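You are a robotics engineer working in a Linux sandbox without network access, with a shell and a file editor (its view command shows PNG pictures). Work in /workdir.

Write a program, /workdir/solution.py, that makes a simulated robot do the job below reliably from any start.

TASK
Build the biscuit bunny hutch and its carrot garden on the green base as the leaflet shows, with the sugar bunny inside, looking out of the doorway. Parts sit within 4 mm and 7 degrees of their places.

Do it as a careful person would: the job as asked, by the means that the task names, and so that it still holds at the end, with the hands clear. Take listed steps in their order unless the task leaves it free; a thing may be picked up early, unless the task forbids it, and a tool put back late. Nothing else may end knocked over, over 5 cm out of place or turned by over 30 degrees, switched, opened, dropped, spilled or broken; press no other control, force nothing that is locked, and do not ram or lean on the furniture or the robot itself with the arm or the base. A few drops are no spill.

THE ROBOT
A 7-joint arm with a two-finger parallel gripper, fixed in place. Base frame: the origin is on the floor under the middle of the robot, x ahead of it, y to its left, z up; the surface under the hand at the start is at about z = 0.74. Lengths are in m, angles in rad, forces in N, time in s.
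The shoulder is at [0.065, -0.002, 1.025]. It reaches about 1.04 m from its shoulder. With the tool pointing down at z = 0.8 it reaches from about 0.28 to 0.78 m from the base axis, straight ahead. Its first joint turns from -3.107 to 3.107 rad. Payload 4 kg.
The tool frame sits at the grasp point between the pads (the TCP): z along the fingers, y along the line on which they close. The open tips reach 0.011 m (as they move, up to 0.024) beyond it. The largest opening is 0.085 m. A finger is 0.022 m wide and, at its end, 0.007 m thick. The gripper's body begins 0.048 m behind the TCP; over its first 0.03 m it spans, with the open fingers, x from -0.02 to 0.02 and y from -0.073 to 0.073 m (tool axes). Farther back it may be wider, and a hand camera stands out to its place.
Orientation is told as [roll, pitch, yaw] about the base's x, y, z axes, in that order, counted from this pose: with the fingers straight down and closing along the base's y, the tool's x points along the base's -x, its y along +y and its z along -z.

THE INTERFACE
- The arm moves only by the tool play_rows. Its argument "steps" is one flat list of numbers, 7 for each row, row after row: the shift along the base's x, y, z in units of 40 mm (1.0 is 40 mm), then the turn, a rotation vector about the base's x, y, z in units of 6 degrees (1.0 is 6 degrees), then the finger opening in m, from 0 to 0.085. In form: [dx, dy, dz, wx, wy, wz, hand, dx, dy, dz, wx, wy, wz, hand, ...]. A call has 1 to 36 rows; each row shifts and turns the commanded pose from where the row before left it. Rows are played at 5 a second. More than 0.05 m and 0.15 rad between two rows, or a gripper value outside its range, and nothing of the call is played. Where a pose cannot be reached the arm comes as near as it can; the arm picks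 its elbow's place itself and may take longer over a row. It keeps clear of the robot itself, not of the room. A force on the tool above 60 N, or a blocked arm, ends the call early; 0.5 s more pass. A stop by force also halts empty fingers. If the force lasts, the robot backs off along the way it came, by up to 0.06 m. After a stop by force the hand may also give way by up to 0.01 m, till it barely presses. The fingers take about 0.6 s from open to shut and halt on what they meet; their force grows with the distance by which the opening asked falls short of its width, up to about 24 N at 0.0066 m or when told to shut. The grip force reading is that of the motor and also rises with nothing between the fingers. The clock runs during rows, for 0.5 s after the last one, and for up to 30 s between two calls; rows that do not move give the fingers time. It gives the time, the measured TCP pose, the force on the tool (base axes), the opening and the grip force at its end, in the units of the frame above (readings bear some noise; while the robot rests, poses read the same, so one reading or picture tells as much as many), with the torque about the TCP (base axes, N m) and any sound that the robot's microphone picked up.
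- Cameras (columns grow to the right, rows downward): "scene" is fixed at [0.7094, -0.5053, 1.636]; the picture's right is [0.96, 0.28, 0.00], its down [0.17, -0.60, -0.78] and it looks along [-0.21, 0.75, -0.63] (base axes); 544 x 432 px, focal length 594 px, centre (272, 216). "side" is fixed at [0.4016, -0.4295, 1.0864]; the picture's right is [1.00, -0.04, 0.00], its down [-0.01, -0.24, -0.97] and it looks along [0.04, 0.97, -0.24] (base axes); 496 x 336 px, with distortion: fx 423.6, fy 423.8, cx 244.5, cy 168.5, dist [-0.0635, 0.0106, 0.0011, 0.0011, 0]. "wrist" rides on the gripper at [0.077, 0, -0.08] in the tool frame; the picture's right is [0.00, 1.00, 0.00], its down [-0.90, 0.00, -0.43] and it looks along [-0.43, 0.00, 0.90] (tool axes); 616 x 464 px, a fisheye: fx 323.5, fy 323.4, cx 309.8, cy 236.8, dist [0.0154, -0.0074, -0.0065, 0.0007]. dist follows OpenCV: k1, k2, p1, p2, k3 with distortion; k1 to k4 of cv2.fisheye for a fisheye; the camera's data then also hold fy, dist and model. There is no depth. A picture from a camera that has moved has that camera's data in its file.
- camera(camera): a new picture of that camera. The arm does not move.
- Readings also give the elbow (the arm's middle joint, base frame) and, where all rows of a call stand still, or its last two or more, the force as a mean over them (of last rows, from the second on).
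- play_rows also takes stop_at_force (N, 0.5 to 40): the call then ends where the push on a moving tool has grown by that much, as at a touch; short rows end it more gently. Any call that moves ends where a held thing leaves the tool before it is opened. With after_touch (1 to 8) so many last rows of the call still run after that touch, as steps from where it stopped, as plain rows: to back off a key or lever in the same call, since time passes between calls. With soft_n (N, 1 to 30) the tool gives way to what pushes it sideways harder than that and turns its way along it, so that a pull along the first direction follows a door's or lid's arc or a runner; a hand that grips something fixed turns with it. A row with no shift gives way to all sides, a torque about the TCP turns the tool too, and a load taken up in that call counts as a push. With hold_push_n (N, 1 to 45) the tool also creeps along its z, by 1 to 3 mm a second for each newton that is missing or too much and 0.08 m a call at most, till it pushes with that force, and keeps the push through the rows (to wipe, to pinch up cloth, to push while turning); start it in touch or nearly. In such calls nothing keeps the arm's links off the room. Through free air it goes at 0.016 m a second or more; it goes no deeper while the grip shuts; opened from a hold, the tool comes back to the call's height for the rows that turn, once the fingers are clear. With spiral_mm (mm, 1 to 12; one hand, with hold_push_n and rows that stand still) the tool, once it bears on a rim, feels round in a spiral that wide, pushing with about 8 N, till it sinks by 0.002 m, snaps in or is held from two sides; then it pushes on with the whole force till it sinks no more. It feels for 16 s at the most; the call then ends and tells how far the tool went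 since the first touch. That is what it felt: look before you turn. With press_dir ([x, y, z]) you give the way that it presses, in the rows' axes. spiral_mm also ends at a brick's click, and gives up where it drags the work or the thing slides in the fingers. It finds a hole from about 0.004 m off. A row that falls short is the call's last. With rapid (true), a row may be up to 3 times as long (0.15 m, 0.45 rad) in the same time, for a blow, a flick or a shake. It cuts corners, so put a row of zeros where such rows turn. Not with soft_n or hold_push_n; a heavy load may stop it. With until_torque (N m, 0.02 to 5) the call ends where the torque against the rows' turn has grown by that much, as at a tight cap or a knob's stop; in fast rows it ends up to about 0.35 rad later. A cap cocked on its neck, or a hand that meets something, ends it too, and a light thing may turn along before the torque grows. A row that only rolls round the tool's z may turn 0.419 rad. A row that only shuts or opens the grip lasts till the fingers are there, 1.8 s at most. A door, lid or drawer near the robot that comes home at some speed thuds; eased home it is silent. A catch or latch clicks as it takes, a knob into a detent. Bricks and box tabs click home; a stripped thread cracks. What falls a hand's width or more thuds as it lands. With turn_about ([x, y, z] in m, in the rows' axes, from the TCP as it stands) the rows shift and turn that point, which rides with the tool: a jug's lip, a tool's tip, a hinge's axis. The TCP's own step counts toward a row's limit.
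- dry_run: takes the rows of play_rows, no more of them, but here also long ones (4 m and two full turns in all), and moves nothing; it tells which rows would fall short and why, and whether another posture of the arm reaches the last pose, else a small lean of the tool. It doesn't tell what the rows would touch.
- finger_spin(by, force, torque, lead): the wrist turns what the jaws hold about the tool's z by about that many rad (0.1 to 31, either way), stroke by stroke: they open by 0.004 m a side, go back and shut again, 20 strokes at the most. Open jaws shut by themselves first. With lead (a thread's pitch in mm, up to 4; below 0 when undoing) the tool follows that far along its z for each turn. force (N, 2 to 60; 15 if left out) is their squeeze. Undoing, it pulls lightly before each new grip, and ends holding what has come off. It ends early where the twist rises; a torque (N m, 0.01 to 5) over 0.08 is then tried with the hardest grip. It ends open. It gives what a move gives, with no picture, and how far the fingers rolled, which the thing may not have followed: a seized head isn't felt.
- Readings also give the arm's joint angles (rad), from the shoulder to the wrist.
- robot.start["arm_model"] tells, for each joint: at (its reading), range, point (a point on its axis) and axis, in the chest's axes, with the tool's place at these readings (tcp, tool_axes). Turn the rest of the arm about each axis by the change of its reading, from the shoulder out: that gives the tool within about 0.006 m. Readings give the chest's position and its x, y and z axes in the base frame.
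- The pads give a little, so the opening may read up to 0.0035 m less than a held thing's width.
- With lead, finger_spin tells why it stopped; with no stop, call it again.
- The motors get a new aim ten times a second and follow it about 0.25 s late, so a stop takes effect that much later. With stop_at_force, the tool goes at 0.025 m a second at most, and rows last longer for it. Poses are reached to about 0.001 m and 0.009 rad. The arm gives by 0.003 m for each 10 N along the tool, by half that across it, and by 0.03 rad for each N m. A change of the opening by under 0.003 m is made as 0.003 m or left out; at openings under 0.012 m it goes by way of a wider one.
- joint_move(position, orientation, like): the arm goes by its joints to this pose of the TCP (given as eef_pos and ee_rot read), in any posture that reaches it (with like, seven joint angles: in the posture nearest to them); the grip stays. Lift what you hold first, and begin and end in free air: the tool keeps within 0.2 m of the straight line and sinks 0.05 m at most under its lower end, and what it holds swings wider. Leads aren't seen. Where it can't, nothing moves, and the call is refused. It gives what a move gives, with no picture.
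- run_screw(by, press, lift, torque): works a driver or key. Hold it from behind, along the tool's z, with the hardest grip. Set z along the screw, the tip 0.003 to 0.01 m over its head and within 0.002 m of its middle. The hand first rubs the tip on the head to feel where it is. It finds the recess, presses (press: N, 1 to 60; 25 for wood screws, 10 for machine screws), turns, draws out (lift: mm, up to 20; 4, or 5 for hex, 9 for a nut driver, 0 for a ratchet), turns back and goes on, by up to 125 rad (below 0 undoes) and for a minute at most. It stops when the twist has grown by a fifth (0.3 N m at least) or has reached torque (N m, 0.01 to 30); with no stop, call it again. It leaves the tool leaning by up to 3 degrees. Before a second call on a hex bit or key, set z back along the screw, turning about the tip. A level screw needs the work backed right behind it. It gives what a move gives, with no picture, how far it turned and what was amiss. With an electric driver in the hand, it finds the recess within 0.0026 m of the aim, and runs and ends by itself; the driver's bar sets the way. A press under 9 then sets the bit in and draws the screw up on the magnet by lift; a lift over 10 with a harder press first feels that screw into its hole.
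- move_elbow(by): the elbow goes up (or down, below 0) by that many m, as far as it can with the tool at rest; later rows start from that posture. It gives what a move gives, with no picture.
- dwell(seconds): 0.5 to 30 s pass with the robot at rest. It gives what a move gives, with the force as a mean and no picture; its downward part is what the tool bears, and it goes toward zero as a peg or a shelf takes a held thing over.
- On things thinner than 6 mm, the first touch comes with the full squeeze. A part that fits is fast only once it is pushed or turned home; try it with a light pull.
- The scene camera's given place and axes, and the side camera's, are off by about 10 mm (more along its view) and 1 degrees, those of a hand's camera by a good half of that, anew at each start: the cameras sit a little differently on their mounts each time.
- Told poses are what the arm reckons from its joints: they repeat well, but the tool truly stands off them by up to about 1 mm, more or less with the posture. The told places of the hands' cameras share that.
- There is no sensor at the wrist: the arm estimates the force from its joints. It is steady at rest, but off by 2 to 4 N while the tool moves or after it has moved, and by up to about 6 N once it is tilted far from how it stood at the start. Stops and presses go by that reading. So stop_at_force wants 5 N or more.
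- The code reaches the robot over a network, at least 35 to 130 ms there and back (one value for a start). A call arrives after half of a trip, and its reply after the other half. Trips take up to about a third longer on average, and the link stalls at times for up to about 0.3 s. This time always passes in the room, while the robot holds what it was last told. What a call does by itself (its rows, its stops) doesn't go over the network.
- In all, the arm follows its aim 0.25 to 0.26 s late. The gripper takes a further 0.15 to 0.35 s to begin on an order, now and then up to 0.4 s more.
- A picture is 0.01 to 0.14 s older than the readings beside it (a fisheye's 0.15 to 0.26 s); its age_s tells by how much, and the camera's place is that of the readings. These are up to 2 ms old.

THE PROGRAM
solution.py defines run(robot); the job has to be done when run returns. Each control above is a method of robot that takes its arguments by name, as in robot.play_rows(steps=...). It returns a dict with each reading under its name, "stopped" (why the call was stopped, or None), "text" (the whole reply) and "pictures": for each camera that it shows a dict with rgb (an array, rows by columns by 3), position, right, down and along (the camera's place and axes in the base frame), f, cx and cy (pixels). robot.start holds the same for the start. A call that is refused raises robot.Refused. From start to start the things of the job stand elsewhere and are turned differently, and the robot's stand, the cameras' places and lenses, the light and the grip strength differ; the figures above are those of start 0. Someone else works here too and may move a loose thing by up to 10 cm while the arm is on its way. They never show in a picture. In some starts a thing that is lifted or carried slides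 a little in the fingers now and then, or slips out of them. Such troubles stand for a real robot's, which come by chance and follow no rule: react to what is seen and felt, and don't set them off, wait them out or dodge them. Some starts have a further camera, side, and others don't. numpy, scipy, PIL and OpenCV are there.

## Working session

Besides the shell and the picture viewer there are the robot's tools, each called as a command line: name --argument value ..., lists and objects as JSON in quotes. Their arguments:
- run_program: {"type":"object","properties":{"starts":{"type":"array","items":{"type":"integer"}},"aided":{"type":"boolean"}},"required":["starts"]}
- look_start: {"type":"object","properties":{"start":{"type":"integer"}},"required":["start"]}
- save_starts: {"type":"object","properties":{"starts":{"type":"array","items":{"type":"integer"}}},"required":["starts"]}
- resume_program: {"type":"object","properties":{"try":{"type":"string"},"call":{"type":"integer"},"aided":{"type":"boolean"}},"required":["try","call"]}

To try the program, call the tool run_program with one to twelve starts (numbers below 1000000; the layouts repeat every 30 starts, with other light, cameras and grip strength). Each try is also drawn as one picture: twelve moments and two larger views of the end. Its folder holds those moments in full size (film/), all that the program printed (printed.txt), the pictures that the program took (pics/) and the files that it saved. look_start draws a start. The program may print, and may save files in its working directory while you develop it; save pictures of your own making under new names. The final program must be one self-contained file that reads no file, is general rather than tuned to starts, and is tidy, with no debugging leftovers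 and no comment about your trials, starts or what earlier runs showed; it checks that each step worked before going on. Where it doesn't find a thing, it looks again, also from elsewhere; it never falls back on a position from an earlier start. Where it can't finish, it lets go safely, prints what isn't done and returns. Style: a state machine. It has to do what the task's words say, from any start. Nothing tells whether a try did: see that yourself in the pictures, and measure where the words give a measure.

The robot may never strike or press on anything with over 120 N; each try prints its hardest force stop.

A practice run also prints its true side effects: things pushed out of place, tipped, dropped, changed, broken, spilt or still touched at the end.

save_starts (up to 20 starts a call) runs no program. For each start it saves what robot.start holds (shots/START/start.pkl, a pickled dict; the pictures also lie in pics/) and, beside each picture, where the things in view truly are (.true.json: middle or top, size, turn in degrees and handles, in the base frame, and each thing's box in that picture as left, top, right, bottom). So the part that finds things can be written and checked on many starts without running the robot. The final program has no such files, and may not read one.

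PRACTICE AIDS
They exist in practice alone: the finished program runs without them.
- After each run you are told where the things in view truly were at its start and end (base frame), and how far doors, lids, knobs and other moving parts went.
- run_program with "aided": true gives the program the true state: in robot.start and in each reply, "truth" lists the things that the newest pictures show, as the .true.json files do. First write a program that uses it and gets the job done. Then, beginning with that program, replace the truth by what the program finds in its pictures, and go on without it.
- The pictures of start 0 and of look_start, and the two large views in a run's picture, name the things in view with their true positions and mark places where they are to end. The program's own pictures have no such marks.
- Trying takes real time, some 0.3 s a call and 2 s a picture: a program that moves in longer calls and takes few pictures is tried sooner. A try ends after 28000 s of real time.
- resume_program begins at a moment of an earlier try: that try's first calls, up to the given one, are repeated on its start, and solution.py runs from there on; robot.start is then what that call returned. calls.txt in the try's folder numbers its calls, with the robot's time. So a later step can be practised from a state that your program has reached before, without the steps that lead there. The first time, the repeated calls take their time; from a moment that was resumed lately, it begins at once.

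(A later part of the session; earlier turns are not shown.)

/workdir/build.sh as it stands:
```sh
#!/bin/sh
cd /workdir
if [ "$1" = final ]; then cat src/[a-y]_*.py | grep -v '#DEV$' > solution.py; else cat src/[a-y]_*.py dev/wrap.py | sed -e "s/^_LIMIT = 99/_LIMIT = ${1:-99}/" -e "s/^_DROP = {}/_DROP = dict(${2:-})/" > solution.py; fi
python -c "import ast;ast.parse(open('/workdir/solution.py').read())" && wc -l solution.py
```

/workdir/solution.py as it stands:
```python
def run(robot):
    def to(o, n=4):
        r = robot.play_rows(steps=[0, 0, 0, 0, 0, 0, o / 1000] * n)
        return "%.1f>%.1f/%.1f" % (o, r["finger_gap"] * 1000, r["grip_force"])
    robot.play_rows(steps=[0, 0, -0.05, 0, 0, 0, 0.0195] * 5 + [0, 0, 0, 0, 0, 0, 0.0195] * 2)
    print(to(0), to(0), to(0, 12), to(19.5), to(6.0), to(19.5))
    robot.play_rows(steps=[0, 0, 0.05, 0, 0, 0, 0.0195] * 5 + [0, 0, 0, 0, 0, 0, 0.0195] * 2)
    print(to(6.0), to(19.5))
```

```bash
cd /workdir && ./build.sh final && md5sum solution.py dev/final_v4.py && wc -l solution.py && awk 'length>120' solution.py | wc -l && cat dev/notes_grip.txt | head -80 && ls src && wc -l src/*
```

```text
2461 solution.py
8fdaf536edc2074804d683cf742faf6b  solution.py
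8fdaf536edc2074804d683cf742faf6b  dev/final_v4.py
2461 solution.py
0
356 (run 040): doorway gable crushed at call 166 (closing 19.5 -> 2.5: gap 3.6, grip 38.9). Resume 040_start356 call 165 = fingers around intact gable.
full squeeze seen for 19.5->4.2, 19.5->3.5, 12->2.5; light (5-7) for 5.5,5,4.5,4; medium 14 for 2.5 once. Light grip slides at 6-8 N, medium holds > 12 N.
Resume 040_start356 call 372 = fingers around fence (rigid). 10 repeats from 20: 3.0 -> 39 then 16s; 4.2 mixed; 5.0 always 36; 5.6, 6.0 light 5; (6,2.8) always 36; (9.5,3.0) always 16
048: asked 2.5/3/3.5 after a previous firm grip -> always 16; after a previous 6.2 light grip (or first grip) -> always 39; 5.7/6.0 always light 2-6
049: priming in the air does not control medium/full (pseudo-random with history)
a_geometry.py
b_models.py
c_vision.py
d_search.py
e_parts.py
f_arm.py
g_kit.py
h_planner.py
i_job.py
   256 src/a_geometry.py
   114 src/b_models.py
   308 src/c_vision.py
    51 src/d_search.py
   427 src/e_parts.py
   202 src/f_arm.py
   364 src/g_kit.py
   302 src/h_planner.py
   449 src/i_job.py
  2473 total
```

```bash
cd /workdir && cat src/i_job.py
```

```text
# ---------------------------------------------------------------------------------------------
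# The job
# ---------------------------------------------------------------------------------------------

# The points of the table (mm from the base) that a survey looks at, with the camera's bearing, slant and distance
OVERVIEWS = [(40, -60, 0, 25, 330), (-160, -70, 0, 25, 330), (-20, 0, 0, 10, 200), (300, -70, 0, 25, 330),
             (320, -40, -90, 15, 330), (120, -150, -90, 20, 330), (30, 0, -90, 0, 220), (-200, -120, -90, 15, 330),
             (-230, -70, 180, 25, 330), (0, 0, 180, 35, 220), (0, -100, 180, 25, 330), (270, -70, 180, 25, 330)]
WALL_RACK_SPOT = (-0.235, -0.03, 0.04)
# Where a part is tried in turn, in mm along and across its slot; one try is well aside, to feel the rim's height
PROBES = [(0, 0), (1.4, 0), (-1.4, 0), (0, 1.2), (0, -1.2), (0, 4), (0, 0), (2.8, 0), (-2.8, 0), (1.2, 1.2),
          (-1.2, -1.2), (4.3, 0), (-4.3, 0), (0, 2.4), (0, -2.4), (6, 0), (-6, 0), (1.2, -1.2), (-1.2, 1.2), (0, 0)]
# How far (mm) the foot of a panel that tips is set over, from one try to the next
NUDGES = (1, -2, 1.5, -1)
# How low a part may hang in the fingers unnoticed, and how much deeper than on the rim it goes in a slot at least
SAG, RIM = 8.5 * MM, 7 * MM
# The force (N) that counts as a touch, and the number of setbacks that the job puts up with
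TOUCH, PATIENCE = 7, 32


class Job:
    """The state machine. Each state is a method that does its work and returns the next state.

    part: the part in work; place: where it belongs; target: where it goes next; origin: where it came from
    stance: how the hand stands at it; grasp: how it is held, while it is
    spots: where a missing part may be; doubts: parts that may be off their places
    shorts, leans: how far the part stopped short, and how it tipped, at each try to put it
    """

    def __init__(self, robot):
        self.robot, self.arm = robot, Arm(robot)
        self.scene = self.white = self.mount = None
        self.part = self.place = self.target = self.origin = self.stance = self.grasp = None
        self.spots, self.doubts, self.shorts, self.leans = [], [], [], []
        self.setbacks, self.searches, self.reviewed = 0, 0, False

    def run(self):
        """Goes from state to state. A move that fails, or pictures that yield no fit, lead to recover."""
        state = self.find_base
        while state is not None:
            _state(self, state)  #DEV
            try:
                state = state()
            except (Interrupted, self.robot.Refused, ValueError) as trouble:
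                if isinstance(trouble, Dropped):
                    self.lose()
                state = self.setback(trouble, self.recover)

    def setback(self, reason, state):
        """Counts something that went wrong, and passes on to a state while patience lasts."""
        _note("   SETBACK", str(reason)[:120])  #DEV
        self.setbacks += 1
        if self.setbacks <= PATIENCE:
            return state
        if self.setbacks == PATIENCE + 1:
            print(f"Giving up: {reason}.")
        return self.give_up if self.setbacks <= PATIENCE + 5 else self.report

    # ---- Moving and looking

    @property
    def load(self):
        """The part in the fingers, if any."""
        return None if self.grasp is None else self.part

    def go(self, goal, opening=None):
        """Goes to a pose by a clear way. The fingers narrow before they set out, and widen once there."""
        arm = self.arm
        if opening is not None and opening < arm.opening:
            arm.set_opening(opening)
        if arm.is_contorted:
            self.untwist()
        self.travel(goal, arm.roll)
        if opening is not None and opening > arm.opening:
            arm.set_opening(opening)

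    def untwist(self):
        """Takes the hand high over the table, and there brings the arm back to its usual posture."""
        arm = self.arm
        bearing = np.clip(bearing_of(arm.T), 0.2, 1.2)
        high = lookout(bearing)
        if arm.T[2, 3] < high[2, 3] - 0.05:
            self.travel(shift(*high[:3, 3]) @ turn(z=heading(arm.T @ DOWN) - arm.roll / 3) @ DOWN, None)
        arm.straighten(raised(lookout(bearing + aside), rise) for rise in (0, 0.1) for aside in (0, -0.5, 0.4))

    def travel(self, goal, roll):
        """Plans a way and follows it. With a part in the fingers it makes no detour toward the table's edge."""
        arm, scene, detours = self.arm, self.scene, (DETOUR, DETOUR)
        shapes = [(fingers(max(arm.opening, arm.gap)), pose()), (WRIST, pose())]
        if self.load:
            shapes.append((self.part.kind.shape, inverse(self.grasp.T)))
            ends = [self.part.kind.centre(inverse(scene.base) @ T @ inverse(self.grasp.T)) for T in (arm.T, goal)]
            detours = [np.clip(end[1] - BRINK, 0, DETOUR) for end in ends]
        way = plan_way(arm.T, roll, goal, shapes, scene.obstacles(self.load) if scene else [], detours)
        if way is None:
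            raise Interrupted("there is no clear way")
        arm.follow(way)

    def look(self):
        """A view from where the hand is."""
        picture, hand = self.arm.snap()
        if self.load:
            self.part.T = self.arm.T @ inverse(self.grasp.T)
            hand.append(self.part.thing)
        view = View(picture, self.white, hand)
        if self.mount is not None:
            view.T = view.told @ self.mount
        _seen(self, view)  #DEV
        return view

    def look_from(self, poses):
        """The views from those of the poses that exist."""
        views = []
        for T in poses:
            if T is not None:
                self.go(T, None if self.load else WIDE_OPEN)
                views.append(self.look())
        return views

    def look_closely(self, point, angles=(90, -30, 210), nearest=0.17):
        """Views of a point, looking toward these angles from the base's x; from all round if none are given."""
        bearings = [heading(self.scene.base) + angle * DEG for angle in angles]
        return self.look_from(plan_view(self.scene, point, [bearing], self.arm.roll, nearest) for bearing in bearings)

    def look_across(self):
        """A view of the part from the side, across the way that the camera sees it from the stance."""
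        across = np.arctan2(*self.stance.held[1::-1, 1])
        return self.look_from([plan_view(self.scene, self.part.centre, (across, across + np.pi), self.arm.roll)])

    def overviews(self, spots):
        """Poses that look at spots of the table; each setback shifts them a little, for a fresh look."""
        base, aside = self.scene.base, 0.02 * min(self.setbacks, 1) * ray_toward(2.4 * self.setbacks, np.pi / 2)
        return [plan_overview(self.scene, carry(base, (u * MM, v * MM, 16 * MM)) + aside, heading(base) + bearing * DEG,
                              slant * DEG, distance * MM) for u, v, bearing, slant, distance in spots]

    # ---- Finding things

    def find_base(self):
        """Gets a rough place from the fixed camera, or else from above, and makes sure of it from close by."""
        middle = np.array([0.4, 0.1])
        view = View(self.robot.camera(camera="scene")["pictures"]["scene"])
        score, base = spot_base(view, middle, 0.75, 5 * MM)
        if score < 0.2 or self.setbacks % 2:
            self.go(lookout((1.1, 0.4, 1.7, -0.3)[self.setbacks // 2 % 4]))
            score, base = spot_base(self.look(), middle, 0.75, 5 * MM)
        if score > 0.2:
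            self.scene = Scene(base)
            for view in self.look_from(self.overviews(OVERVIEWS[:1])):
                score, base = spot_base(view, base[:3, 3], 0.25, 3 * MM)
                if score > 0.3:
                    self.scene = Scene(base)
                    return self.survey
        return self.setback("the base is not to be seen", self.find_base)

    def survey(self):
        """Looks over the whole table, and closely where a part was lost, and finds all that is on it."""
        scene = self.scene
        views = self.look_from(self.overviews(OVERVIEWS))
        views += self.look_closely(carry(scene.base, WALL_RACK_SPOT), [90], 0.26)
        for spot in self.spots[:1] + self.spots[1:][-1:]:
            views += self.look_closely(spot, nearest=0.24)
        if self.mount is None:
            self.white = np.median([view.white for view in views], 0)
            for view in views:
                view.balance(self.white)
            scene.base, self.mount = calibrate(scene.base, views)
        else:
            scene.find_base_again(views)
        scene.take_stock(views, self.load)
        _stock(self, views)  #DEV
        if self.load:
            return self.carry_over
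        if any(scene.missing().values()) and self.searches < 2:
            self.searches += 1
            return self.setback("not all parts are to be seen", self.survey)
        self.doubts = scene.doubtful(views)
        return self.choose

    def choose(self):
        """Picks the next place in the leaflet's order, and the part for it."""
        scene = self.scene
        if self.doubts:
            self.part = self.doubts.pop()
            return self.inspect
        step = next((step for step in STEPS if not all(map(scene.part_at, step))), None)
        if not self.reviewed and (step is None or (step is ROOF_STEP and not any(map(scene.part_at, step)))):
            return self.review
        if step is None:
            return self.leave
        parts = [part for part in scene.parts if part.kind is step[0].kind and part.place is None and not part.is_stuck]
        if not parts:
            return self.setback(f"there is no {step[0].kind.name} to be had", self.survey)
        places = [place for place in step if not scene.part_at(place)]
        self.part, self.place, self.stance = best_pair(scene, parts, places)
        return self.locate

    def locate(self):
        """Looks at the part from close by, from all round if it has to be seen in full."""
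        part, scene = self.part, self.scene
        in_full = part.kind is BUNNIES or part.is_askew or self.stance is None
        part.views = self.look_closely(part.centre) if in_full else self.look_across()
        if not scene.confirm(part):
            scene.refuted[part.kind].append(part.centre)
            self.spots.append(part.centre)
            return self.setback(f"the {part.kind.name} is not where it was", self.survey)
        if self.place is None:
            return self.approach
        if scene.is_in_place(part, self.place):
            part.place, self.reviewed = self.place, False
            return self.choose
        above = scene.lying_over(self.place)
        if above:
            self.part, self.place, self.stance = above, None, None
            return self.locate
        return self.approach

    def approach(self):
        """Brings the fingers over the part and looks at it once more."""
        part, scene = self.part, self.scene
        stance, self.target = plan_route(scene, part, self.place)
        if stance is None:
            other = self.place and in_the_way(scene, part, self.place)
            if other:
                self.part, self.place, self.stance = other, None, None
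                return self.locate
            part.is_stuck = True
            self.spots.append(part.centre)
            return self.setback(f"the {part.kind.name} cannot be taken", self.choose)
        _plan(self, stance)  #DEV
        self.go(stance.clear, stance.opening)
        part.views.append(self.look())
        before = part.T
        if not scene.confirm(part) and not part.was_doubted:
            part.was_doubted, self.stance = True, None
            return self.locate
        self.stance = stance = stance.moved(part.T @ inverse(before))
        if not self.arm.is_at(stance.clear, 15 * MM, 12 * DEG) or stance.crowding(scene.obstacles(part)) == np.inf:
            return self.setback("the fingers have no room", self.approach)
        return self.pick

    # ---- Handling parts

    def holds(self):
        """Whether the fingers have stopped on the part. Under the lightest squeeze that doesn't show."""
        arm, grasp = self.arm, self.stance.grasp
        stopped = arm.grip > 2 or arm.gap > arm.opening + 0.6 * MM or grasp.squeeze < MM
        return stopped and arm.gap < grasp.width + 3 * MM

    def lose(self):
        """Forgets the part that was held; it has to be found anew, most likely below the hand."""
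        if self.load:
            self.scene.parts.remove(self.part)
            self.spots, self.searches = [np.r_[self.arm.T[:2, 3], TABLE + 20 * MM]], 0
        self.grasp = None

    def tighten(self):
        """Shuts the fingers that stand around the part."""
        arm, stance = self.arm, self.stance
        if stance.lean:
            arm.set_opening(stance.grasp.width + SLACK + stance.leeway)
            arm.settle(arm.T @ inverse(stance.loose) @ stance.held)
        arm.set_opening(stance.grasp.width - stance.grasp.squeeze)
        _note("   gap %.1f grip %.1f" % (arm.gap / MM, arm.grip))  #DEV

    def loosen(self):
        """Opens the fingers just enough to free the part."""
        arm, stance = self.arm, self.stance
        self.grasp = None
        arm.set_opening(stance.grasp.width + SLACK)
        if stance.lean:
            arm.settle(arm.T @ inverse(stance.held) @ stance.loose)
        arm.set_opening(stance.opening)

    def withdraw(self):
        """Draws the open fingers back, the way that they would come."""
        arm, stance = self.arm, self.stance
        arm.follow(line(arm.T, within_reach(arm.T @ inverse(stance.loose) @ stance.clear), 8 * MM))

    def pick(self):
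        """Takes the part, and lifts it; a panel that leans in a slot is first set upright."""
        arm, stance, part = self.arm, self.stance, self.part
        arm.settle(stance.clear)
        if arm.feel(line(stance.clear, stance.loose, 6 * MM), TOUCH + 1):
            arm.follow(line(arm.T, stance.clear, 10 * MM))
            part.bumps.append(stance.loose[:3, 2])
            self.stance = None
            return self.setback("the fingers met something", self.locate)
        arm.settle(stance.loose)
        self.tighten()
        if not self.holds():
            self.loosen()
            self.withdraw()
            return self.setback("the fingers did not get the part", self.survey)
        self.grasp, part.place, self.spots, self.shorts, self.leans = stance.grasp, None, [], [], []
        slotted = is_slotted(part.kind, stance.T)
        T = leaned_in_slot(stance.T, 0) if slotted else stance.T
        self.origin = Place("where it was", part.kind, (0, 0, 0), 10 * slotted, inverse(self.scene.base) @ T)
        if slotted and abs(lean_of(stance.T)) > 2.5 * DEG:
            stance = stance.moved(T @ inverse(stance.T))
            arm.follow(line(arm.T, stance.held, 3 * MM))
        arm.follow(line(arm.T, stance.lifted(30 * MM), 5 * MM))
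        return self.carry_over

    def carry_over(self):
        """Takes the part over its target, and sees whether the base is still where it was."""
        scene, part, target = self.scene, self.part, self.target
        stance = Stop(scene, part, target).stance(self.grasp)[0]
        if stance is None:
            return self.setback("the part cannot be put in as it is held", self.put_back)
        self.go(stance.lifted(target.depth + 16 * MM))
        if not self.holds():
            return self.setback("the part is lost", self.recover)
        before = scene.base
        if target in PLACES + SPARE_SLOTS and not scene.confirm_base([self.look()], part):
            return self.setback("the base has moved", self.survey)
        self.stance = stance.moved(scene.base @ inverse(before))
        return self.put

    def lower(self, entry, bottom):
        """Goes down by feel; tells by how much a touch stopped the part short of its place."""
        arm = self.arm
        arm.settle(entry, self.grasp.T)
        touched = arm.feel(line(entry, raised(bottom, -MM), 3 * MM), TOUCH)
        _note("   put", touched, _r(np.r_[(arm.T[:3, 3] - self.stance.held[:3, 3]) @ self.stance.T[:3, :3], 0, 0, 0])[:3])  #DEV
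        return arm.T[2, 3] - bottom[2, 3] if touched else 0.0

    def put(self):
        """Lowers the part. If it stops short it is tried a little aside.

        It may also have slid down in the fingers: then it is in where it goes a good deal deeper than elsewhere.
        """
        arm, stance, target, shorts = self.arm, self.stance, self.target, self.shorts
        was_in = len(shorts) > 1 and shorts[-1] == max(shorts) > min(shorts) + RIM
        along_slot, across_slot = np.multiply(PROBES[np.argmin(shorts) if was_in else len(shorts)], MM)
        aside = shift(*carry(turn(z=heading(stance.T)), (along_slot, across_slot, 0)))
        short = self.lower(aside @ stance.lifted(arm.T[2, 3] - stance.held[2, 3]), aside @ stance.held)
        shorts.append(short)
        is_in = short < (SAG if len(shorts) == 1 else max(SAG / 2, max(shorts) - RIM))
        if is_in or not (target.depth or target in PLACES) or (target is self.origin and len(shorts) > 5):
            return self.release
        arm.follow(line(arm.T, aside @ stance.lifted(short + target.depth + 3 * MM), 6 * MM))
        if len(shorts) % 5 or target is self.origin:
            return self.put
        return self.setback("the part does not go in", self.carry_over if len(shorts) < len(PROBES) else self.put_back)

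    def put_back(self):
        """Takes the part back to where it came from or, if it can't go there, sets it down where it is."""
        arm = self.arm
        if self.target is not self.origin:
            self.target, self.shorts = self.origin, []
            return self.carry_over
        arm.feel(line(arm.T, raised(arm.T, TABLE - arm.T[2, 3]), 4 * MM), TOUCH)
        self.loosen()
        self.withdraw()
        self.scene.parts.remove(self.part)
        return self.setback("the part had to be set down", self.survey)

    def release(self):
        """Frees the part. The fingers stay around a panel till it is seen to stand by itself."""
        part, scene, target = self.part, self.scene, self.target
        part.T = raised(self.stance.T, scene.goal(target)[2, 3] - self.stance.T[2, 3])
        part.place, self.reviewed = target if target in PLACES else None, False
        self.loosen()
        if part.kind in PANEL_KINDS and target.depth and len(self.leans) < len(NUDGES):
            part.views = [self.look()]
            if scene.confirm(part, IN_PLACE) and abs(lean_of(part.T)) > 2 * DEG:
                self.leans.append(lean_of(part.T))
                return self.reseat
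        self.withdraw()
        scene.stages = [] if part.place else scene.stages + [target]
        return self.check if part.place else self.setback(f"the {part.kind.name} is not yet in its place", self.choose)

    def reseat(self):
        """Takes a panel that tips again, and sets its foot over a little within the slot."""
        arm, stance = self.arm, self.stance
        self.tighten()
        self.grasp, self.part.place = stance.grasp, None
        seated = shift(*stance.T[:3, 1] * np.sign(self.leans[0]) * NUDGES[len(self.leans) - 1] * MM) @ arm.T
        arm.follow([raised(arm.T, 3 * MM)])
        self.lower(raised(seated, 3 * MM), seated)
        return self.release

    # ---- Checking

    def check(self):
        """Makes sure that the part just put stands in its place; thoroughly, if it stopped short on the way in."""
        part, scene = self.part, self.scene
        if max(self.shorts) > SAG / 2:
            return self.inspect
        part.views = [self.look()]
        if part.kind is BUNNIES:
            part.views += self.look_closely(part.centre, [90])
        elif part.place in ON_HUTCH:
            part.views += self.look_closely(part.centre, [180 if part.place.T[0, 2] > 0 else 0])
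        return self.choose if scene.confirm(part, IN_PLACE) and scene.is_in_place(part, part.place) else self.inspect

    def inspect(self):
        """Looks from all round at a part that seems to be off its place. If it is, it has to be put again."""
        part, scene = self.part, self.scene
        part.views = self.look_closely(part.centre)
        scene.confirm_base(part.views)
        seen = scene.examine(part)
        if seen and scene.is_in_place(part, part.place):
            return self.choose
        name, part.place = part.place.name, None
        return self.setback(f"{name} is off its place", self.choose if seen else self.survey)

    def review(self):
        """Looks all round what has been built, before the roof closes it in and when it is finished."""
        scene = self.scene
        views = self.look_closely(carry(scene.base, (0, 0, 0.05)), (90, 10, 170), 0.22)
        if not scene.confirm_base(views):
            return self.setback("the base has moved", self.survey)
        self.doubts, self.reviewed = scene.doubtful(views), True
        return self.choose

    # ---- Endings

    def recover(self):
        """After a move that ended early: backs off upward, and takes the job up again."""
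        arm = self.arm
        if self.load and not self.holds():
            self.lose()
        if not self.load and arm.gap > arm.opening + 0.6 * MM:
            arm.set_opening(arm.gap + RELEASE_ROOM)
        arm.back_off(0.04, 2 * TOUCH)
        if self.mount is None:
            return self.find_base
        return self.carry_over if self.load else self.survey

    def give_up(self):
        return self.put_back if self.load else self.leave

    def leave(self):
        """Takes the hand well away from the work."""
        if self.scene is not None:
            away = shift(*carry(self.scene.base, (0, -0.2, 0.26)))
            self.go(within_reach(away @ turn(z=heading(self.arm.T @ DOWN)) @ DOWN))
        return self.report

    def report(self):
        missing = [place.name for place in PLACES if self.scene is None or self.scene.part_at(place) is None]
        print("Not in place: " + ", ".join(missing) if missing else "The hutch and its garden are built.")


def run(robot):
    Job(robot).run()
```

```bash
cd /workdir && cat src/g_kit.py src/f_arm.py
```

```text
# ---------------------------------------------------------------------------------------------
# The parts, how they are held, and where the leaflet puts them
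# ---------------------------------------------------------------------------------------------

class Grasp:
    """A way to hold a part: the tool's pose in the part's frame, the width that the pads meet, and the squeeze."""

    def __init__(self, T, width, squeeze, cost):
        self.T, self.width, self.squeeze, self.cost = T, width, squeeze, cost


def grasps(point, width, squeeze, bites, pitches, spins=((0, 0),), lying=False, frame=pose()):
    """Ways to hold a part (mm, degrees).

    The pads close on a point, from any of the spins about a frame's z (each with a cost) and with
    the fingers at any of the pitches. They reach beyond that point by one of the bites: with their
    tips or, on a part that lies, with their lowest corners.
    The opening asked lies under the part's width by the squeeze: brittle parts get little.
    """
    found = []
    for (spin, cost), pitch, bite in itertools.product(spins, pitches, bites):
        cost += abs(abs(pitch) - abs(pitches[0])) / 120 + (bites[0] - bite) / 15 + lying
        aside, angle = 0.0, pitch * DEG
        if lying and pitch % 90:
            bite /= abs(np.sin(angle)) + abs(np.cos(angle))
            aside = (bite - 11) * np.sign(np.sin(2 * angle))
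        T = (shift(*np.multiply(point, MM)) @ frame @ turn(z=spin * DEG) @ turn(y=angle) @ DOWN
             @ shift(aside * MM, 0, bite * MM - tip_reach(width * MM)))
        found.append(Grasp(T, width * MM, squeeze * MM, cost))
    return found


HALF, ROUND = range(0, 180, 10), range(0, 360, 15)
LEVEL, SLOTTED = (8, 8, 0.5, 0.2, 0.2, 3), (6, 6, 1, 8, 1, 8)
PITCHES = (0, -10, 10, -20, 20, -30, 30, -40, 40, -50, 50)
LYING_PITCHES = [side * pitch for pitch in (50, 40, 60, 70, 90, 110, 130) for side in (1, -1)]
HALF_TURNS = [pose(), turn(z=np.pi)]
ALL_TURNS = [turn(z=spin * DEG) for spin in ROUND]
PANEL_FALLS = ([(90, ROUND), (90, ROUND, -12)]
               + [(lean, ROUND, 0, spin) for lean in (75, 55, 35, 10) for spin in (0, 90, 180, 270)])


def panel_kind(name, shape, count, ways, sort=PanelKind):
    return sort(name, shape, count, [(shape.colours[0], None, 0)], [(0, HALF, 10)], SLOTTED, 0.3, 0.28,
                PANEL_FALLS, HALF_TURNS, ways)


def edge_grasps(points, width, pitches=LYING_PITCHES, cost=0, frame=pose(), bites=(1.9,)):
    """Ways to take a part that lies flat by two edges, closing along a frame's x; the first point is the best."""
    return [grasp for i, point in enumerate(points)
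            for grasp in grasps(point, width, 3, bites, pitches, [(90, cost + i / 5)], True, frame)]


def end_grasps(xs, height, pitches=(90, 70, 110, 55, 125), bites=(1.9,), skews=(0,)):
    """Ways to take a part that lies by its foot and its top, only to move it elsewhere."""
    return [grasp for skew in skews for grasp in edge_grasps([(x, 0, height / 2) for x in xs], height, pitches,
                                                             1 + abs(skew) / 12, turn(y=(90 + skew) * DEG), bites)]


def corner_grasps(x, z, width, pitches):
    """Ways to pinch a corner of a panel that stands on a side edge or on its head."""
    return [grasp for side in (1, -1)
            for grasp in grasps((side * x, 0, z), width, 4, (7,), np.multiply(side, pitches), [(0, 1.5)])]


GABLE_GRASPS = grasps((0, 0, 80), 6.5, 4, (10, 7), PITCHES)
DOORWAY_GABLES = panel_kind("doorway gable", DOORWAY_GABLE, 1,
                            GABLE_GRASPS + edge_grasps([(31.25, 0, 32), (-31.25, 0, 32)], 25.5), DoorwayKind)
WINDOW_GABLES = panel_kind("window gable", WINDOW_GABLE, 1, GABLE_GRASPS)
WALLS = panel_kind("biscuit wall", WALL, 2, grasps((0, 0, 50), 6.8, 4, (10, 7, 4), PITCHES)
                   + corner_grasps(19, 49, 6.8, (45, 35, 60, 90)) + corner_grasps(19, 10, 6.8, (135, 115, 90, 160))
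                   + edge_grasps([(0, 0, z) for z in (32, 44, 16)], 57.5)
                   + end_grasps((0, -12, 12, -23, 23), 59.2), WallKind)
FENCES = panel_kind("sugar fence", FENCE, 3, grasps((0, 0, 27), 7, 4, (7, 4), PITCHES)
                    + corner_grasps(27, 26, 7, (45, 35, 60, 90))
                    + edge_grasps([(0, 0, 21), (0, 0, 11)], 71.4) + end_grasps((0, -12, 12, -24, 24), 37), FenceKind)
ROOF_FALLS = ([(lean, ROUND) for lean in (18, 36, 65, 130, 160)]
              + [(0, ROUND, 0, spin) for spin in (18, 36, 70, 100, 130, 155)])
KNOB_SPINS = [(spin, (spin % 90 > 0) / 5) for spin in ROUND[:12]]
ROOF_GRASPS = (grasps((0, 0, 15), 14.7, 2.4, (6, 4, 2), PITCHES[:5], KNOB_SPINS)
               + [grasp for spin in (0, 15, 45, 90, 135, 165) for grasp in
                  grasps((0, 0, 15), 14.7, 2.4, (6,), (45, 25, 8), [(0, 0.5)], True,
                         turn(z=spin * DEG) @ turn(y=-90 * DEG))]
               + [grasp for aslant in (0, -15, 15) for grasp in
                  edge_grasps([(0, 34, 3), (0, 0, 3)], 53.2, LYING_PITCHES + [25, -25], 1 + abs(aslant) / 15,
                              turn(y=aslant * DEG) @ turn(x=-90 * DEG))])
ROOFS = RoofKind("biscuit roof", ROOF, 2, [("pink", None, 0), ("leaf", [(0, 0, 15)], 0.5)], [(0, HALF)],
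                 (6, 6, 5, 8, 8, 8), 0.3, 0.13, ROOF_FALLS, HALF_TURNS, ROOF_GRASPS)
ROLLS = RollKind("wafer roll", ROLL, 1, [("rings", [(0, 0, z) for z in range(-40, 41, 5)], 0)],
                 [(90, range(0, 180, 6))], (6, 6, 6, 8, 8, 1), 0.15, 0.25, [(78, ROUND), (60, ROUND), (40, ROUND)],
                 [spin @ flip for spin in ALL_TURNS for flip in (pose(), turn(x=np.pi))],
                 grasps((0, 0, 0), 12.4, 0.8, (3, 2), (90, 80, 100, 70, 110))
                 + grasps((0, 0, 24), 12.4, 0.8, (3, 2, 0.5), (90, 70, 110), [(0, 1.5)]))
CARROTS = CarrotKind("marzipan carrot", CARROT, 4, [("orange", None, 0), ("leaf", [(0, 0, 42)], 0.5)],
                     [(0, [0]), (88, ROUND), (60, ROUND)], (5, 5, 3, 1, 1, 0.1), 0.1, 0.25,
                     [(30, ROUND), (115, ROUND)], ALL_TURNS,
                     grasps((0, 0, 28), 14.8, 3, (6, 3, 0), PITCHES)
                     + grasps((0, 0, 27), 14.8, 3, (5.5, 4), LYING_PITCHES, lying=True)
                     + grasps((0, 0, 11), 12, 3, (5.5, 4), (90, 110, 130), [(0, 1)], True)
                     + end_grasps((0, -4, 4, -7, 7), 47, (90,), (5, 2), (0, -7, 7, -14, 14)))
BUNNY_SPINS = [(spin, np.cos(spin * DEG) ** 4 + (spin > 180) / 4) for spin in ROUND]
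BUNNIES = BunnyKind("sugar bunny", BUNNY, 1, [("sugar", core(BUNNY, "white") / MM, 0)],
                    [(0, [0]), (90, ROUND), (65, ROUND)], (6, 6, 2, 1, 1, 15), 0.3, 0.13,
                    [(35, ROUND), (110, ROUND)], [pose()],
                    grasps((0, 0, 11), 26.3, 3, (3.5, 2), PITCHES, BUNNY_SPINS)
                    + grasps((0, 0, 12), 26.3, 3, (7,), LYING_PITCHES, BUNNY_SPINS, True)
                    + grasps((0, 0, 11), 26.3, 3, (2, -1), (90, 70, 110), [(spin, 3) for spin in range(0, 360, 10)]))
PANEL_KINDS = [DOORWAY_GABLES, WINDOW_GABLES, WALLS, FENCES]
PART_KINDS = [*PANEL_KINDS, ROOFS, ROLLS, CARROTS, BUNNIES]


def is_slotted(kind, T):
    """Whether a part is a panel that stands as it does in a slot."""
    return kind in PANEL_KINDS and tilt(T) < SLOT_LEAN


def along(outline, height, spacing=15):
    """Points along an open outline at one height."""
    return [(*point, height) for a, b in zip(outline, outline[1:])
            for point in np.linspace(a, b, int(length(np.subtract(b, a)) / spacing) + 1, endpoint=False)]


def rack_kind(name, width, depth, height):
    shape = Shape([Solid(slab(rounded(width, depth, 4), 0, height), "white")], spacing=5 * MM, flat=True)
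    inner, outer = (rectangle(0, 0, width + more, depth + more) for more in (-10, 16))
    signs = [("white", along(inner + inner[:1], height), 0), ("wood", along(outer + outer[:1], height), 0.2)]
    return Kind(name, shape, 1, signs, [(0, range(0, 180, 3))], LEVEL)


TRAY = rack_kind("tray", 270, 104, 5)
FIXTURE_KINDS = [
    Kind("leaflet", LEAFLET, 1, [("white", along([(-204, 4), (204, 4)], 7), 0),
                                 ("wood", along([(-222, 40), (-222, -9), (222, -9), (222, 40)], 0), 0)],
         [(0, range(-12, 13, 2))], LEVEL),
    rack_kind("wall rack", 126, 200, 14), rack_kind("fence rack", 110, 210, 14), TRAY,
    Kind("bottle", BOTTLE, 4, [("sugar", lathe([(12, 68), (0, 88)], 8), 0), ("wood", lathe([(26, 72)], 12), 0.3)],
         [(0, [0])], LEVEL, least=0.17)]


class Part:
    """A part that has been found, and the place that it has been put in, if any.

    bumps: the directions in which the fingers met something on their way to it
    """

    def __init__(self, kind, T):
        self.kind, self.T, self.place, self.views, self.bumps = kind, T, None, [], []
        self.is_stuck = self.was_doubted = False

    @property
    def thing(self):
        return self.kind.shape, self.T

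    @property
    def centre(self):
        return self.kind.centre(self.T)

    @property
    def is_askew(self):
        """Whether it lies or leans, or rests on something else."""
        return abs(tilt(self.T) - tilt(self.kind.rests[0][0])) > (3 if self.kind is ROOFS else 12) * DEG


class Place:
    """Where a part goes in the base's frame, and how deep (mm) it sits there in a slot or a hole."""

    def __init__(self, name, kind, position, depth, rotation=pose()):
        self.name, self.kind, self.depth = name, kind, depth * MM
        self.T = shift(*np.multiply(position, MM)) @ rotation


ACROSS = turn(z=90 * DEG)
STEPS = [
    [Place("the bunny", BUNNIES, (-60, -5, 10), 6)],
    [Place("the window gable", WINDOW_GABLES, (-60, 37, 4), 12)],
    [Place("a side wall", WALLS, (x, 0, 4), 12, ACROSS) for x in (-99, -21)],
    [Place("the doorway gable", DOORWAY_GABLES, (-60, -37, 4), 12)],
    [Place("a roof", ROOFS, (-60 + 24.4 * side, 0, 85.3), 0, turn(y=side * SLOPE)) for side in (-1, 1)],
    [Place("the wafer roll", ROLLS, (-60, 0, 108.8), 0, turn(x=90 * DEG) @ ACROSS)],
    [Place("a carrot", CARROTS, (x, y, 4), 12) for x in (40, 80) for y in (19, -19)],
    [Place("a fence", FENCES, (62, 50, 4), 12), Place("a fence", FENCES, (112, 0, 4), 12, ACROSS),
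     Place("a fence", FENCES, (62, -50, 4), 12)],
]
PLACES = [place for step in STEPS for place in step]
ROOF_STEP, FENCE_STEP = STEPS[4], STEPS[7]
ON_HUTCH = STEPS[4] + STEPS[5]
# The slots in which a wall or a fence may stand for a while, to be taken up with another grasp
SPARE_SLOTS = [Place("a spare slot", kind, (0, 0, 0), 12, slot.T) for kind in (WALLS, FENCES) for slot in FENCE_STEP]


def block(xs, ys, zs, flat=False):
    return Shape([Solid(box(xs, ys, zs), "wood")], spacing=0.1, flat=flat)


IN_PLACE, SEATED = (2, 2, 1.5, 5, 5, 10) * MM_DEG, (0.3, 0.3, 0.3, 0.5, 0.5, 0.5) * MM_DEG
BASE_DRIFT = (1, 1, 0.2, 0.05, 0.05, 0.3) * MM_DEG
NEAR_ENOUGH, TRUE_ENOUGH = 3.2 * MM, 5.5 * DEG
WORK_AREA = (-0.44, -0.28), (0.56, 0.25)
# Nearer to the robot than this, along the base's y, a part that slips out may bounce off the table
BRINK = -0.14
TABLE_TOP = block((-600, 800), (-400, 400), (-100, 0), flat=True)
OUT_OF_BOUNDS = [(block((-700, -455), (-400, 400), (0, 800)), pose()),
                 (block((-600, 800), (255, 500), (0, 800)), pose()),
                 (block((485, 800), (-400, 400), (0, 102)), pose()), (LEAFLET, shift(0.65, 0.075))]
UNSEEN = [(block((-400, 600), (-260, 250), (0, 100)), pose()),
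          (LEAFLET, shift(-0.05, 0.08)), (LEAFLET, shift(0.07, 0.08))]


class Scene:
    """What is known of the table: the base, the things around it, and the parts.

    stages: where parts have been set down on their way since one last got to its place
    refuted: for each kind, the points where a close look found none
    """

    def __init__(self, base):
        self.base, self.fixtures, self.parts, self.stages = base, [], [], []
        self.refuted = {kind: [] for kind in PART_KINDS}

    def things(self, without=None):
        """The shapes and poses of all that is known. A roof in its place lies as the gables make it lie."""
        parts = [(ROOF, self.goal(part.place)) if part.place in ROOF_STEP else part.thing
                 for part in self.parts if part is not without]
        return [(BASE, self.base), *self.fixtures, *parts]

    def without(self, part):
        scene = Scene(self.base)
        scene.fixtures, scene.parts = self.fixtures, [other for other in self.parts if other is not part]
        return scene

    def on_base(self, things):
        return [(shape, self.base @ T) for shape, T in things]

    def obstacles(self, without=None):
        """All that the hand keeps clear of; before the first survey, all room that things may take up."""
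        unseen = [] if self.fixtures else UNSEEN
        return self.things(without) + self.on_base([(TABLE_TOP, pose()), *OUT_OF_BOUNDS, *unseen])

    def part_at(self, place):
        return next((part for part in self.parts if part.place is place), None)

    def goal(self, place):
        """The pose for a place. What lies on the hutch goes by where the gables stand in their slots."""
        gables = [self.part_at(step[0]) for step in (STEPS[1], STEPS[3])]
        if place not in ON_HUTCH or None in gables:
            return self.base @ place.T
        back, front = (carry(inverse(self.base @ gable.place.T) @ gable.T, (0, 0, 0.07))[0] for gable in gables)
        ridge = (-60 * MM, 0, 0)
        return self.base @ shift((back + front) / 2) @ turned_about(place.T, ridge, UP * (front - back) / (74 * MM))

    def visits(self, stage):
        """How often a part has lately been set down much as this stage would have it."""
        moves = [offset(other.T, stage.T) for other in self.stages if other.kind is stage.kind]
        return sum(length(move[:3]) < 50 * MM and length(move[3:]) < 35 * DEG for move in moves)

    def lying_over(self, place):
        """The topmost of the parts that lie on the hutch and have to come off before a place can be worked at."""
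        later = {other.kind for other in PLACES[PLACES.index(place):]} - {place.kind}
        over = [part for part in self.parts if part.kind in later and part.centre[2] > TABLE + 75 * MM]
        return max(over, key=lambda part: part.centre[2], default=None)

    def is_in_place(self, part, place):
        """Whether a part is in a place, well within what the task allows."""
        goal, kind = self.base @ place.T, part.kind
        misses = [inverse(goal @ twin) @ part.T for twin in kind.twins]
        angle = min(tilt(miss) if kind.is_round else length(rotation_vector(miss)) for miss in misses)
        _off(self, part, place, goal, angle)  #DEV
        return length(part.centre - kind.centre(goal)) < NEAR_ENOUGH and angle < TRUE_ENOUGH

    def confirm(self, part, play=None):
        """Fits a part to its views; tells whether they, and the last one above all, show it there."""
        kind, others = part.kind, self.things(part)
        T, share = kind.search(part.T, part.views, others, play)
        last, extent = agreement(kind.shape, T, part.views[-1:], others)
        _confirmed(self, part, T, share, last)  #DEV
        if part.place is None:
            in_last = 1.5 * last > kind.least or extent < 60
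            seen = share > kind.least and in_last and kind.is_evident(T, part.views, share)
        else:
            seen = share > 0.7 * kind.least
        if seen:
            part.T = T
        return seen

    def doubtful(self, views):
        """The parts that these views should show in their places, and don't. Under the roof nothing shows or stirs."""
        doubts, covered = [], {step[0].kind for step in STEPS[:4] if any(map(self.part_at, ROOF_STEP))}
        for part in self.parts:
            others = self.things(part)
            if part.place is not None and part.kind not in covered and agreement(*part.thing, views, others)[1] > 200:
                part.views = sorted(views, key=lambda view: agreement(*part.thing, [view], others)[1])[-4:]
                if not (self.confirm(part, IN_PLACE) and self.is_in_place(part, part.place)):
                    doubts.append(part)
        return doubts

    def examine(self, part):
        """Fits a part that was put in its place to its views: there, unless it clearly fits better some other way."""
        kind, others = part.kind, self.things(part)
        goal = min((self.goal(part.place) @ twin for twin in kind.twins), key=lambda T: length(offset(T, part.T)[3:]))
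        T, share = kind.refine(goal, part.views, others, SEATED)
        fits = [(T, 1.2 * share)]
        fits += [kind.refine(start, part.views, others) for start in [part.T, *kind.near_misses(goal)]]
        T, share = max(fits, key=lambda found: found[1])
        _note("   examine %.2f %.2f" % (fits[0][1], max(s for _, s in fits[1:])), _r(offset(goal, T)), _true(part, T))  #DEV
        if share > 0.7 * kind.least:
            part.T = T
        return share > 0.7 * kind.least

    def move_base(self, base):
        for part in self.parts:
            if part.place is not None:
                part.T = base @ inverse(self.base) @ part.T
        self.base = base

    def confirm_base(self, views, load=None):
        """Fits the base to fresh views; tells whether they show it where it was."""
        others = self.things(load)[1:]
        base = fit(BASE, self.base, views, BASE_DRIFT, others, (6, 4, 3, 2))
        share = agreement(BASE, base, views, others)
        _note("   base %.2f %d" % share, _r(offset(self.base, base)))  #DEV
        if share[0] > 0.2:
            self.move_base(base)
        return share[0] > 0.2

    def find_base_again(self, views):
        """Follows the base if it has been moved."""
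        if not self.confirm_base(views):
            sightings = [spot_base(view, self.base[:3, 3], 0.3, 3 * MM) for view in views[:4]]
            base = max(sightings, key=lambda found: found[0])[1]
            self.move_base(fit(BASE, base, views, LEVEL * MM_DEG, reaches=(16, 16, 10, 6, 4, 3, 2)))

    def missing(self):
        """For each kind of part, how many have not been found."""
        return {kind: kind.count - sum(part.kind is kind for part in self.parts) for kind in PART_KINDS}

    def take_stock(self, views, load=None):
        """Finds the fixtures and the loose parts anew: first those that clearly rest as usual, then the others."""
        volume = whole = Volume(self.base, *WORK_AREA, views)
        loose = [part for part in self.parts if part.place is None and part is not load]
        self.parts = [part for part in self.parts if part not in loose]
        # The bottles hide one another, so those that have been seen are kept.
        self.fixtures = [thing for thing in self.fixtures if thing[0] is BOTTLE]
        for kind in FIXTURE_KINDS:
            self.fixtures += [(kind.shape, T) for T, _ in recognise(volume, kind, kind.count, views, self.things(load))]
        for fallen in (False, True):
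            wanted = [(kind, count) for kind, count in self.missing().items() if count]
            if fallen and wanted:
                volume = Volume(self.base, *WORK_AREA, views, [part.thing for part in self.parts if part is not load])
            for kind, count in wanted:
                crowd = self.on_base(OUT_OF_BOUNDS)
                if kind is BUNNIES:
                    crowd += [part.thing for part in self.parts if part.kind in PANEL_KINDS and part.place is None]
                goals = [self.goal(place) for place in PLACES if place.kind is kind and not self.part_at(place)]
                hints = [part.T for part in loose if part.kind is kind]
                if fallen:
                    goals = [T for goal in goals for T in kind.near_misses(goal)]
                    hints = [T for hint in hints for T in kind.variants(hint)]
                hints = [(whole.score_at(kind, T), T) for T in goals + hints]
                found = recognise(volume, kind, count, views, self.things(load), crowd, hints,
                                  self.refuted[kind], fallen)
                self.parts += [Part(kind, T) for T, share in found
                               if fallen or (share > kind.clear and kind.is_evident(T, views, share))]


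# ---------------------------------------------------------------------------------------------
# The arm
# ---------------------------------------------------------------------------------------------

SHOULDER = np.array([0.06, 0.0, 1.025])
UPPER_ARM, FOREARM, HAND = 0.4208, 0.3143, 0.3095
NEAREST, FARTHEST = 0.33, 0.729
DOWN = pose(np.diag([-1.0, 1.0, -1.0]))
CAMERA = shift(0.077, 0, -0.08) @ turn(y=-25.4 * DEG) @ turn(z=90 * DEG)


def wrist_of(T):
    return T[:3, 3] - HAND * T[:3, 2]


def posture(T):
    """With the elbow up: the wrist's distance from the shoulder, its bend and its roll."""
    to, axis = wrist_of(T) - SHOULDER, T[:3, 2]
    span, hinge = length(to), unit([-to[1], to[0], 0])
    dip = np.arccos(np.clip((span ** 2 + FOREARM ** 2 - UPPER_ARM ** 2) / (2 * span * FOREARM), -1, 1))
    forearm = carry(turn(*hinge * dip), to / span)
    joint = np.cross(forearm, axis)
    side = 1.0 if joint @ hinge >= 0 else -1.0
    x, y = side * joint @ T[:3, :2]
    return span, side * np.arctan2(length(joint), forearm @ axis), np.arctan2(x, -y)


def reachable(T):
    span, bend, roll = posture(T)
    return NEAREST - 0.01 < span < FARTHEST + 0.002 and abs(bend) < 2.0 and abs(roll) < 2.85


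def within_reach(T, pivot=None):
    """T, leaned about a point (its own origin if none) by as little as brings it within reach."""
    pivot = T[:3, 3] if pivot is None else pivot
    hand, arm = wrist_of(T) - pivot, SHOULDER - pivot
    a, b, span = length(hand), length(arm), length(hand - arm)
    angles = [np.arccos(np.clip((a * a + b * b - s * s) / (2 * a * b), -1, 1))
              for s in (span, np.clip(span, NEAREST, FARTHEST))]
    return turned_about(T, pivot, unit(np.cross(hand, arm)) * (angles[0] - angles[1]))


def leaned(T, pivot, most):
    """T, leaned sideways about a point till it is just within reach; None if that takes too much."""
    angles = np.linspace(-most, most, 81)
    angles = angles[np.argsort(np.abs(angles))]
    turns = angles[:, None] * unit(np.cross(T[:3, 1], UP))
    wrists = pivot + Rotation.from_rotvec(turns).apply(wrist_of(T) - pivot)
    near = np.flatnonzero(np.linalg.norm(wrists - SHOULDER, axis=1) <= FARTHEST)
    return turned_about(T, pivot, turns[near[0]]) if len(near) else None


def raised(T, height):
    return shift(z=height) @ T


def lookout(bearing):
    """A pose high over the table."""
    return turn(z=bearing) @ shift(0.44, 0, TABLE + 0.4) @ turn(z=-60 * DEG) @ DOWN


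def looking_at(point, ray, bearing, distance):
    """The tool pose, turned toward a bearing, whose camera sees a point along a ray."""
    T = turn(z=bearing) @ DOWN
    T = turn(*rotation_vector(T @ CAMERA @ upright_on(ray @ (T @ CAMERA)[:3, :3]) @ inverse(T @ CAMERA))) @ T
    T[:3, 3] = point - carry(T @ CAMERA, (0, 0, distance))
    return within_reach(T, point)


def ray_toward(bearing, slant):
    """The direction that is slanted from straight down toward a bearing."""
    return np.array([np.sin(slant) * np.cos(bearing), np.sin(slant) * np.sin(bearing), -np.cos(slant)])


def line(A, B, stride, swing=0.12):
    """Poses from A (left out) straight to B, at most a stride and a swing apart."""
    travel, spin = B[:3, 3] - A[:3, 3], rotation_vector(B @ inverse(A))
    n = max(1, int(np.ceil(max(length(travel) / stride, length(spin) / swing))))
    return [pose((turn(*spin * i / n) @ A)[:3, :3], A[:3, 3] + travel * i / n) for i in range(1, n + 1)]


def bearing_of(T):
    return float(np.arctan2(*(wrist_of(T) - SHOULDER)[1::-1]))


def sweep_to(A, B, roll=None, pace=(0, 1), stride=0.035):
    """Poses from A to B that turn the wrist, now at this roll, the way that its range allows.

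    With no roll given it takes the shorter way. The turn is made between the two shares of the travel in pace.
    """
    leans = [upright_on(-T[:3, 2]) for T in (A, B)]
    yaws = [heading(inverse(lean) @ T @ DOWN) for lean, T in zip(leans, (A, B))]
    wanted = 0.0 if roll is None else posture(B)[2] - roll + wrap(bearing_of(B) - bearing_of(A))
    spin = wanted + wrap(yaws[1] - yaws[0] - wanted)
    first, last = (rotation_vector(lean) for lean in leans)
    travel, poses = B[:3, 3] - A[:3, 3], []
    for start, end, before, after in ((0, pace[0], 0, 0), (*pace, 0, 1), (pace[1], 1, 1, 1)):
        swing = (abs(spin) + length(last - first)) * (after - before)
        n = int(np.ceil(max(length(travel) * (end - start) / stride, swing / 0.13, after - before)))
        for gone, turned in np.linspace((start, before), (end, after), n + 1)[1:]:
            poses.append(shift(*A[:3, 3] + travel * gone) @ turn(*first + (last - first) * turned)
                         @ turn(z=yaws[0] + spin * turned) @ DOWN)
    return poses


class Interrupted(Exception):
    """A move ended early."""


class Dropped(Interrupted):
    """What the fingers held has slipped out."""


class Arm:
    """The robot's controls in terms of tool poses. misses: how many moves in a row have fallen short."""

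    def __init__(self, robot):
        self.robot, self.misses = robot, 0
        self.read(robot.start)
        self.opening = min(self.gap, WIDE_OPEN)

    def read(self, reply):
        self.T = pose(Rotation.from_euler("xyz", reply["ee_rot"]).as_matrix(), reply["eef_pos"]) @ DOWN
        self.gap, self.grip = reply["finger_gap"], reply["grip_force"]
        self.waist, _, _, _, self.twist, self.bend, self.roll = reply["joint angles"]

    @property
    def is_contorted(self):
        """Whether the joints stand far from the posture that the plans reckon with."""
        flipped = abs(self.twist) > 2 or (self.bend < -0.9 and posture(self.T)[1] > 0)
        return flipped or abs(self.waist - bearing_of(self.T)) > 1.6 or self.misses > 1

    def rows(self, poses):
        rows, last = [], self.T
        for goal in poses:
            for T in line(last, goal, 0.045, 0.145):
                rows.append([*(T[:3, 3] - last[:3, 3]) / 0.04, *rotation_vector(T @ inverse(last)) / (6 * DEG),
                             self.opening])
                last = T
        return np.array(rows)

    def play(self, poses, **options):
        """Goes through the poses; tells why it stopped early, if it did."""
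        rows = self.rows(poses)
        for i in range(0, len(rows), 36):
            reply = self.robot.play_rows(steps=rows[i:i + 36].ravel().tolist(), **options)
            self.read(reply)
            if reply["stopped"] and "left the tool" in reply["stopped"]:
                raise Dropped(reply["stopped"])
            if reply["stopped"]:
                return reply["stopped"]
        return None

    def follow(self, poses):
        """Goes through the poses and comes to rest at the last."""
        stopped = self.play([*poses, poses[-1]])
        self.misses = 0 if stopped or self.is_at(poses[-1], 6 * MM, 3 * DEG) else self.misses + 1
        if stopped or self.misses:
            raise Interrupted(stopped or "the arm fell short")

    def is_at(self, T, distance, angle):
        miss = offset(self.T, T)
        return length(miss[:3]) < distance and length(miss[3:]) < angle

    def settle(self, T, grasp=pose()):
        """Goes straight to a pose nearby, as exactly as the arm can; with a grasp, it minds the held part's foot."""
        foot = inverse(grasp)[:3, 3]
        for _ in range(3):
            if length(carry(T, foot) - carry(self.T, foot)) > 0.35 * MM or not self.is_at(T, MM, 0.3 * DEG):
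                self.follow(line(self.T, T, 15 * MM))

    def feel(self, poses, force):
        """Goes slowly through the poses; tells whether a touch ended the move."""
        return bool(self.play(poses, stop_at_force=force))

    def back_off(self, height, force):
        """Goes up by feel, and eases the wrist if it is rolled to its end."""
        easing = turn(z=self.roll - np.clip(self.roll, -2.85, 2.85))
        self.feel(line(self.T, within_reach(raised(self.T, height)) @ easing, 5 * MM), force)

    def straighten(self, goals):
        """Goes by the joints, in free air, to the first of these upright poses that it can take with the elbow up."""
        for T in goals:
            angles = Rotation.from_matrix((T @ DOWN)[:3, :3]).as_euler("xyz")
            like = [bearing_of(T), 0.2, 0.0, 1.3, 0.0, 1.6, float(posture(T)[2])]
            try:
                self.read(self.robot.joint_move(position=T[:3, 3].tolist(), orientation=angles.tolist(), like=like))
            except self.robot.Refused:
                continue
            self.misses = 0
            return
        raise Interrupted("the arm finds no way to its usual posture")

    def set_opening(self, opening):
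        self.opening = float(np.clip(opening, 0, WIDE_OPEN))
        self.play([self.T] * 4)

    def snap(self):
        """A wrist picture, and the fingers as they stand in it."""
        return self.robot.camera(camera="wrist")["pictures"]["wrist"], [(fingers(self.gap), self.T)]
```

```bash
cd /workdir && ls -d */ | head -30; ls tries 2>/dev/null | tail -15; ls -dt */*_start356* 2>/dev/null | head -20
```

```text
__pycache__/
dev/
pics/
runs/
shots/
src/
start0/
view/
runs/050_start356
runs/049_start356
runs/048_start356
runs/047_start356
runs/046_start356
runs/045_start356
runs/044_start356
runs/043_start356
runs/042_start356
runs/041_start356
runs/040_start356
```

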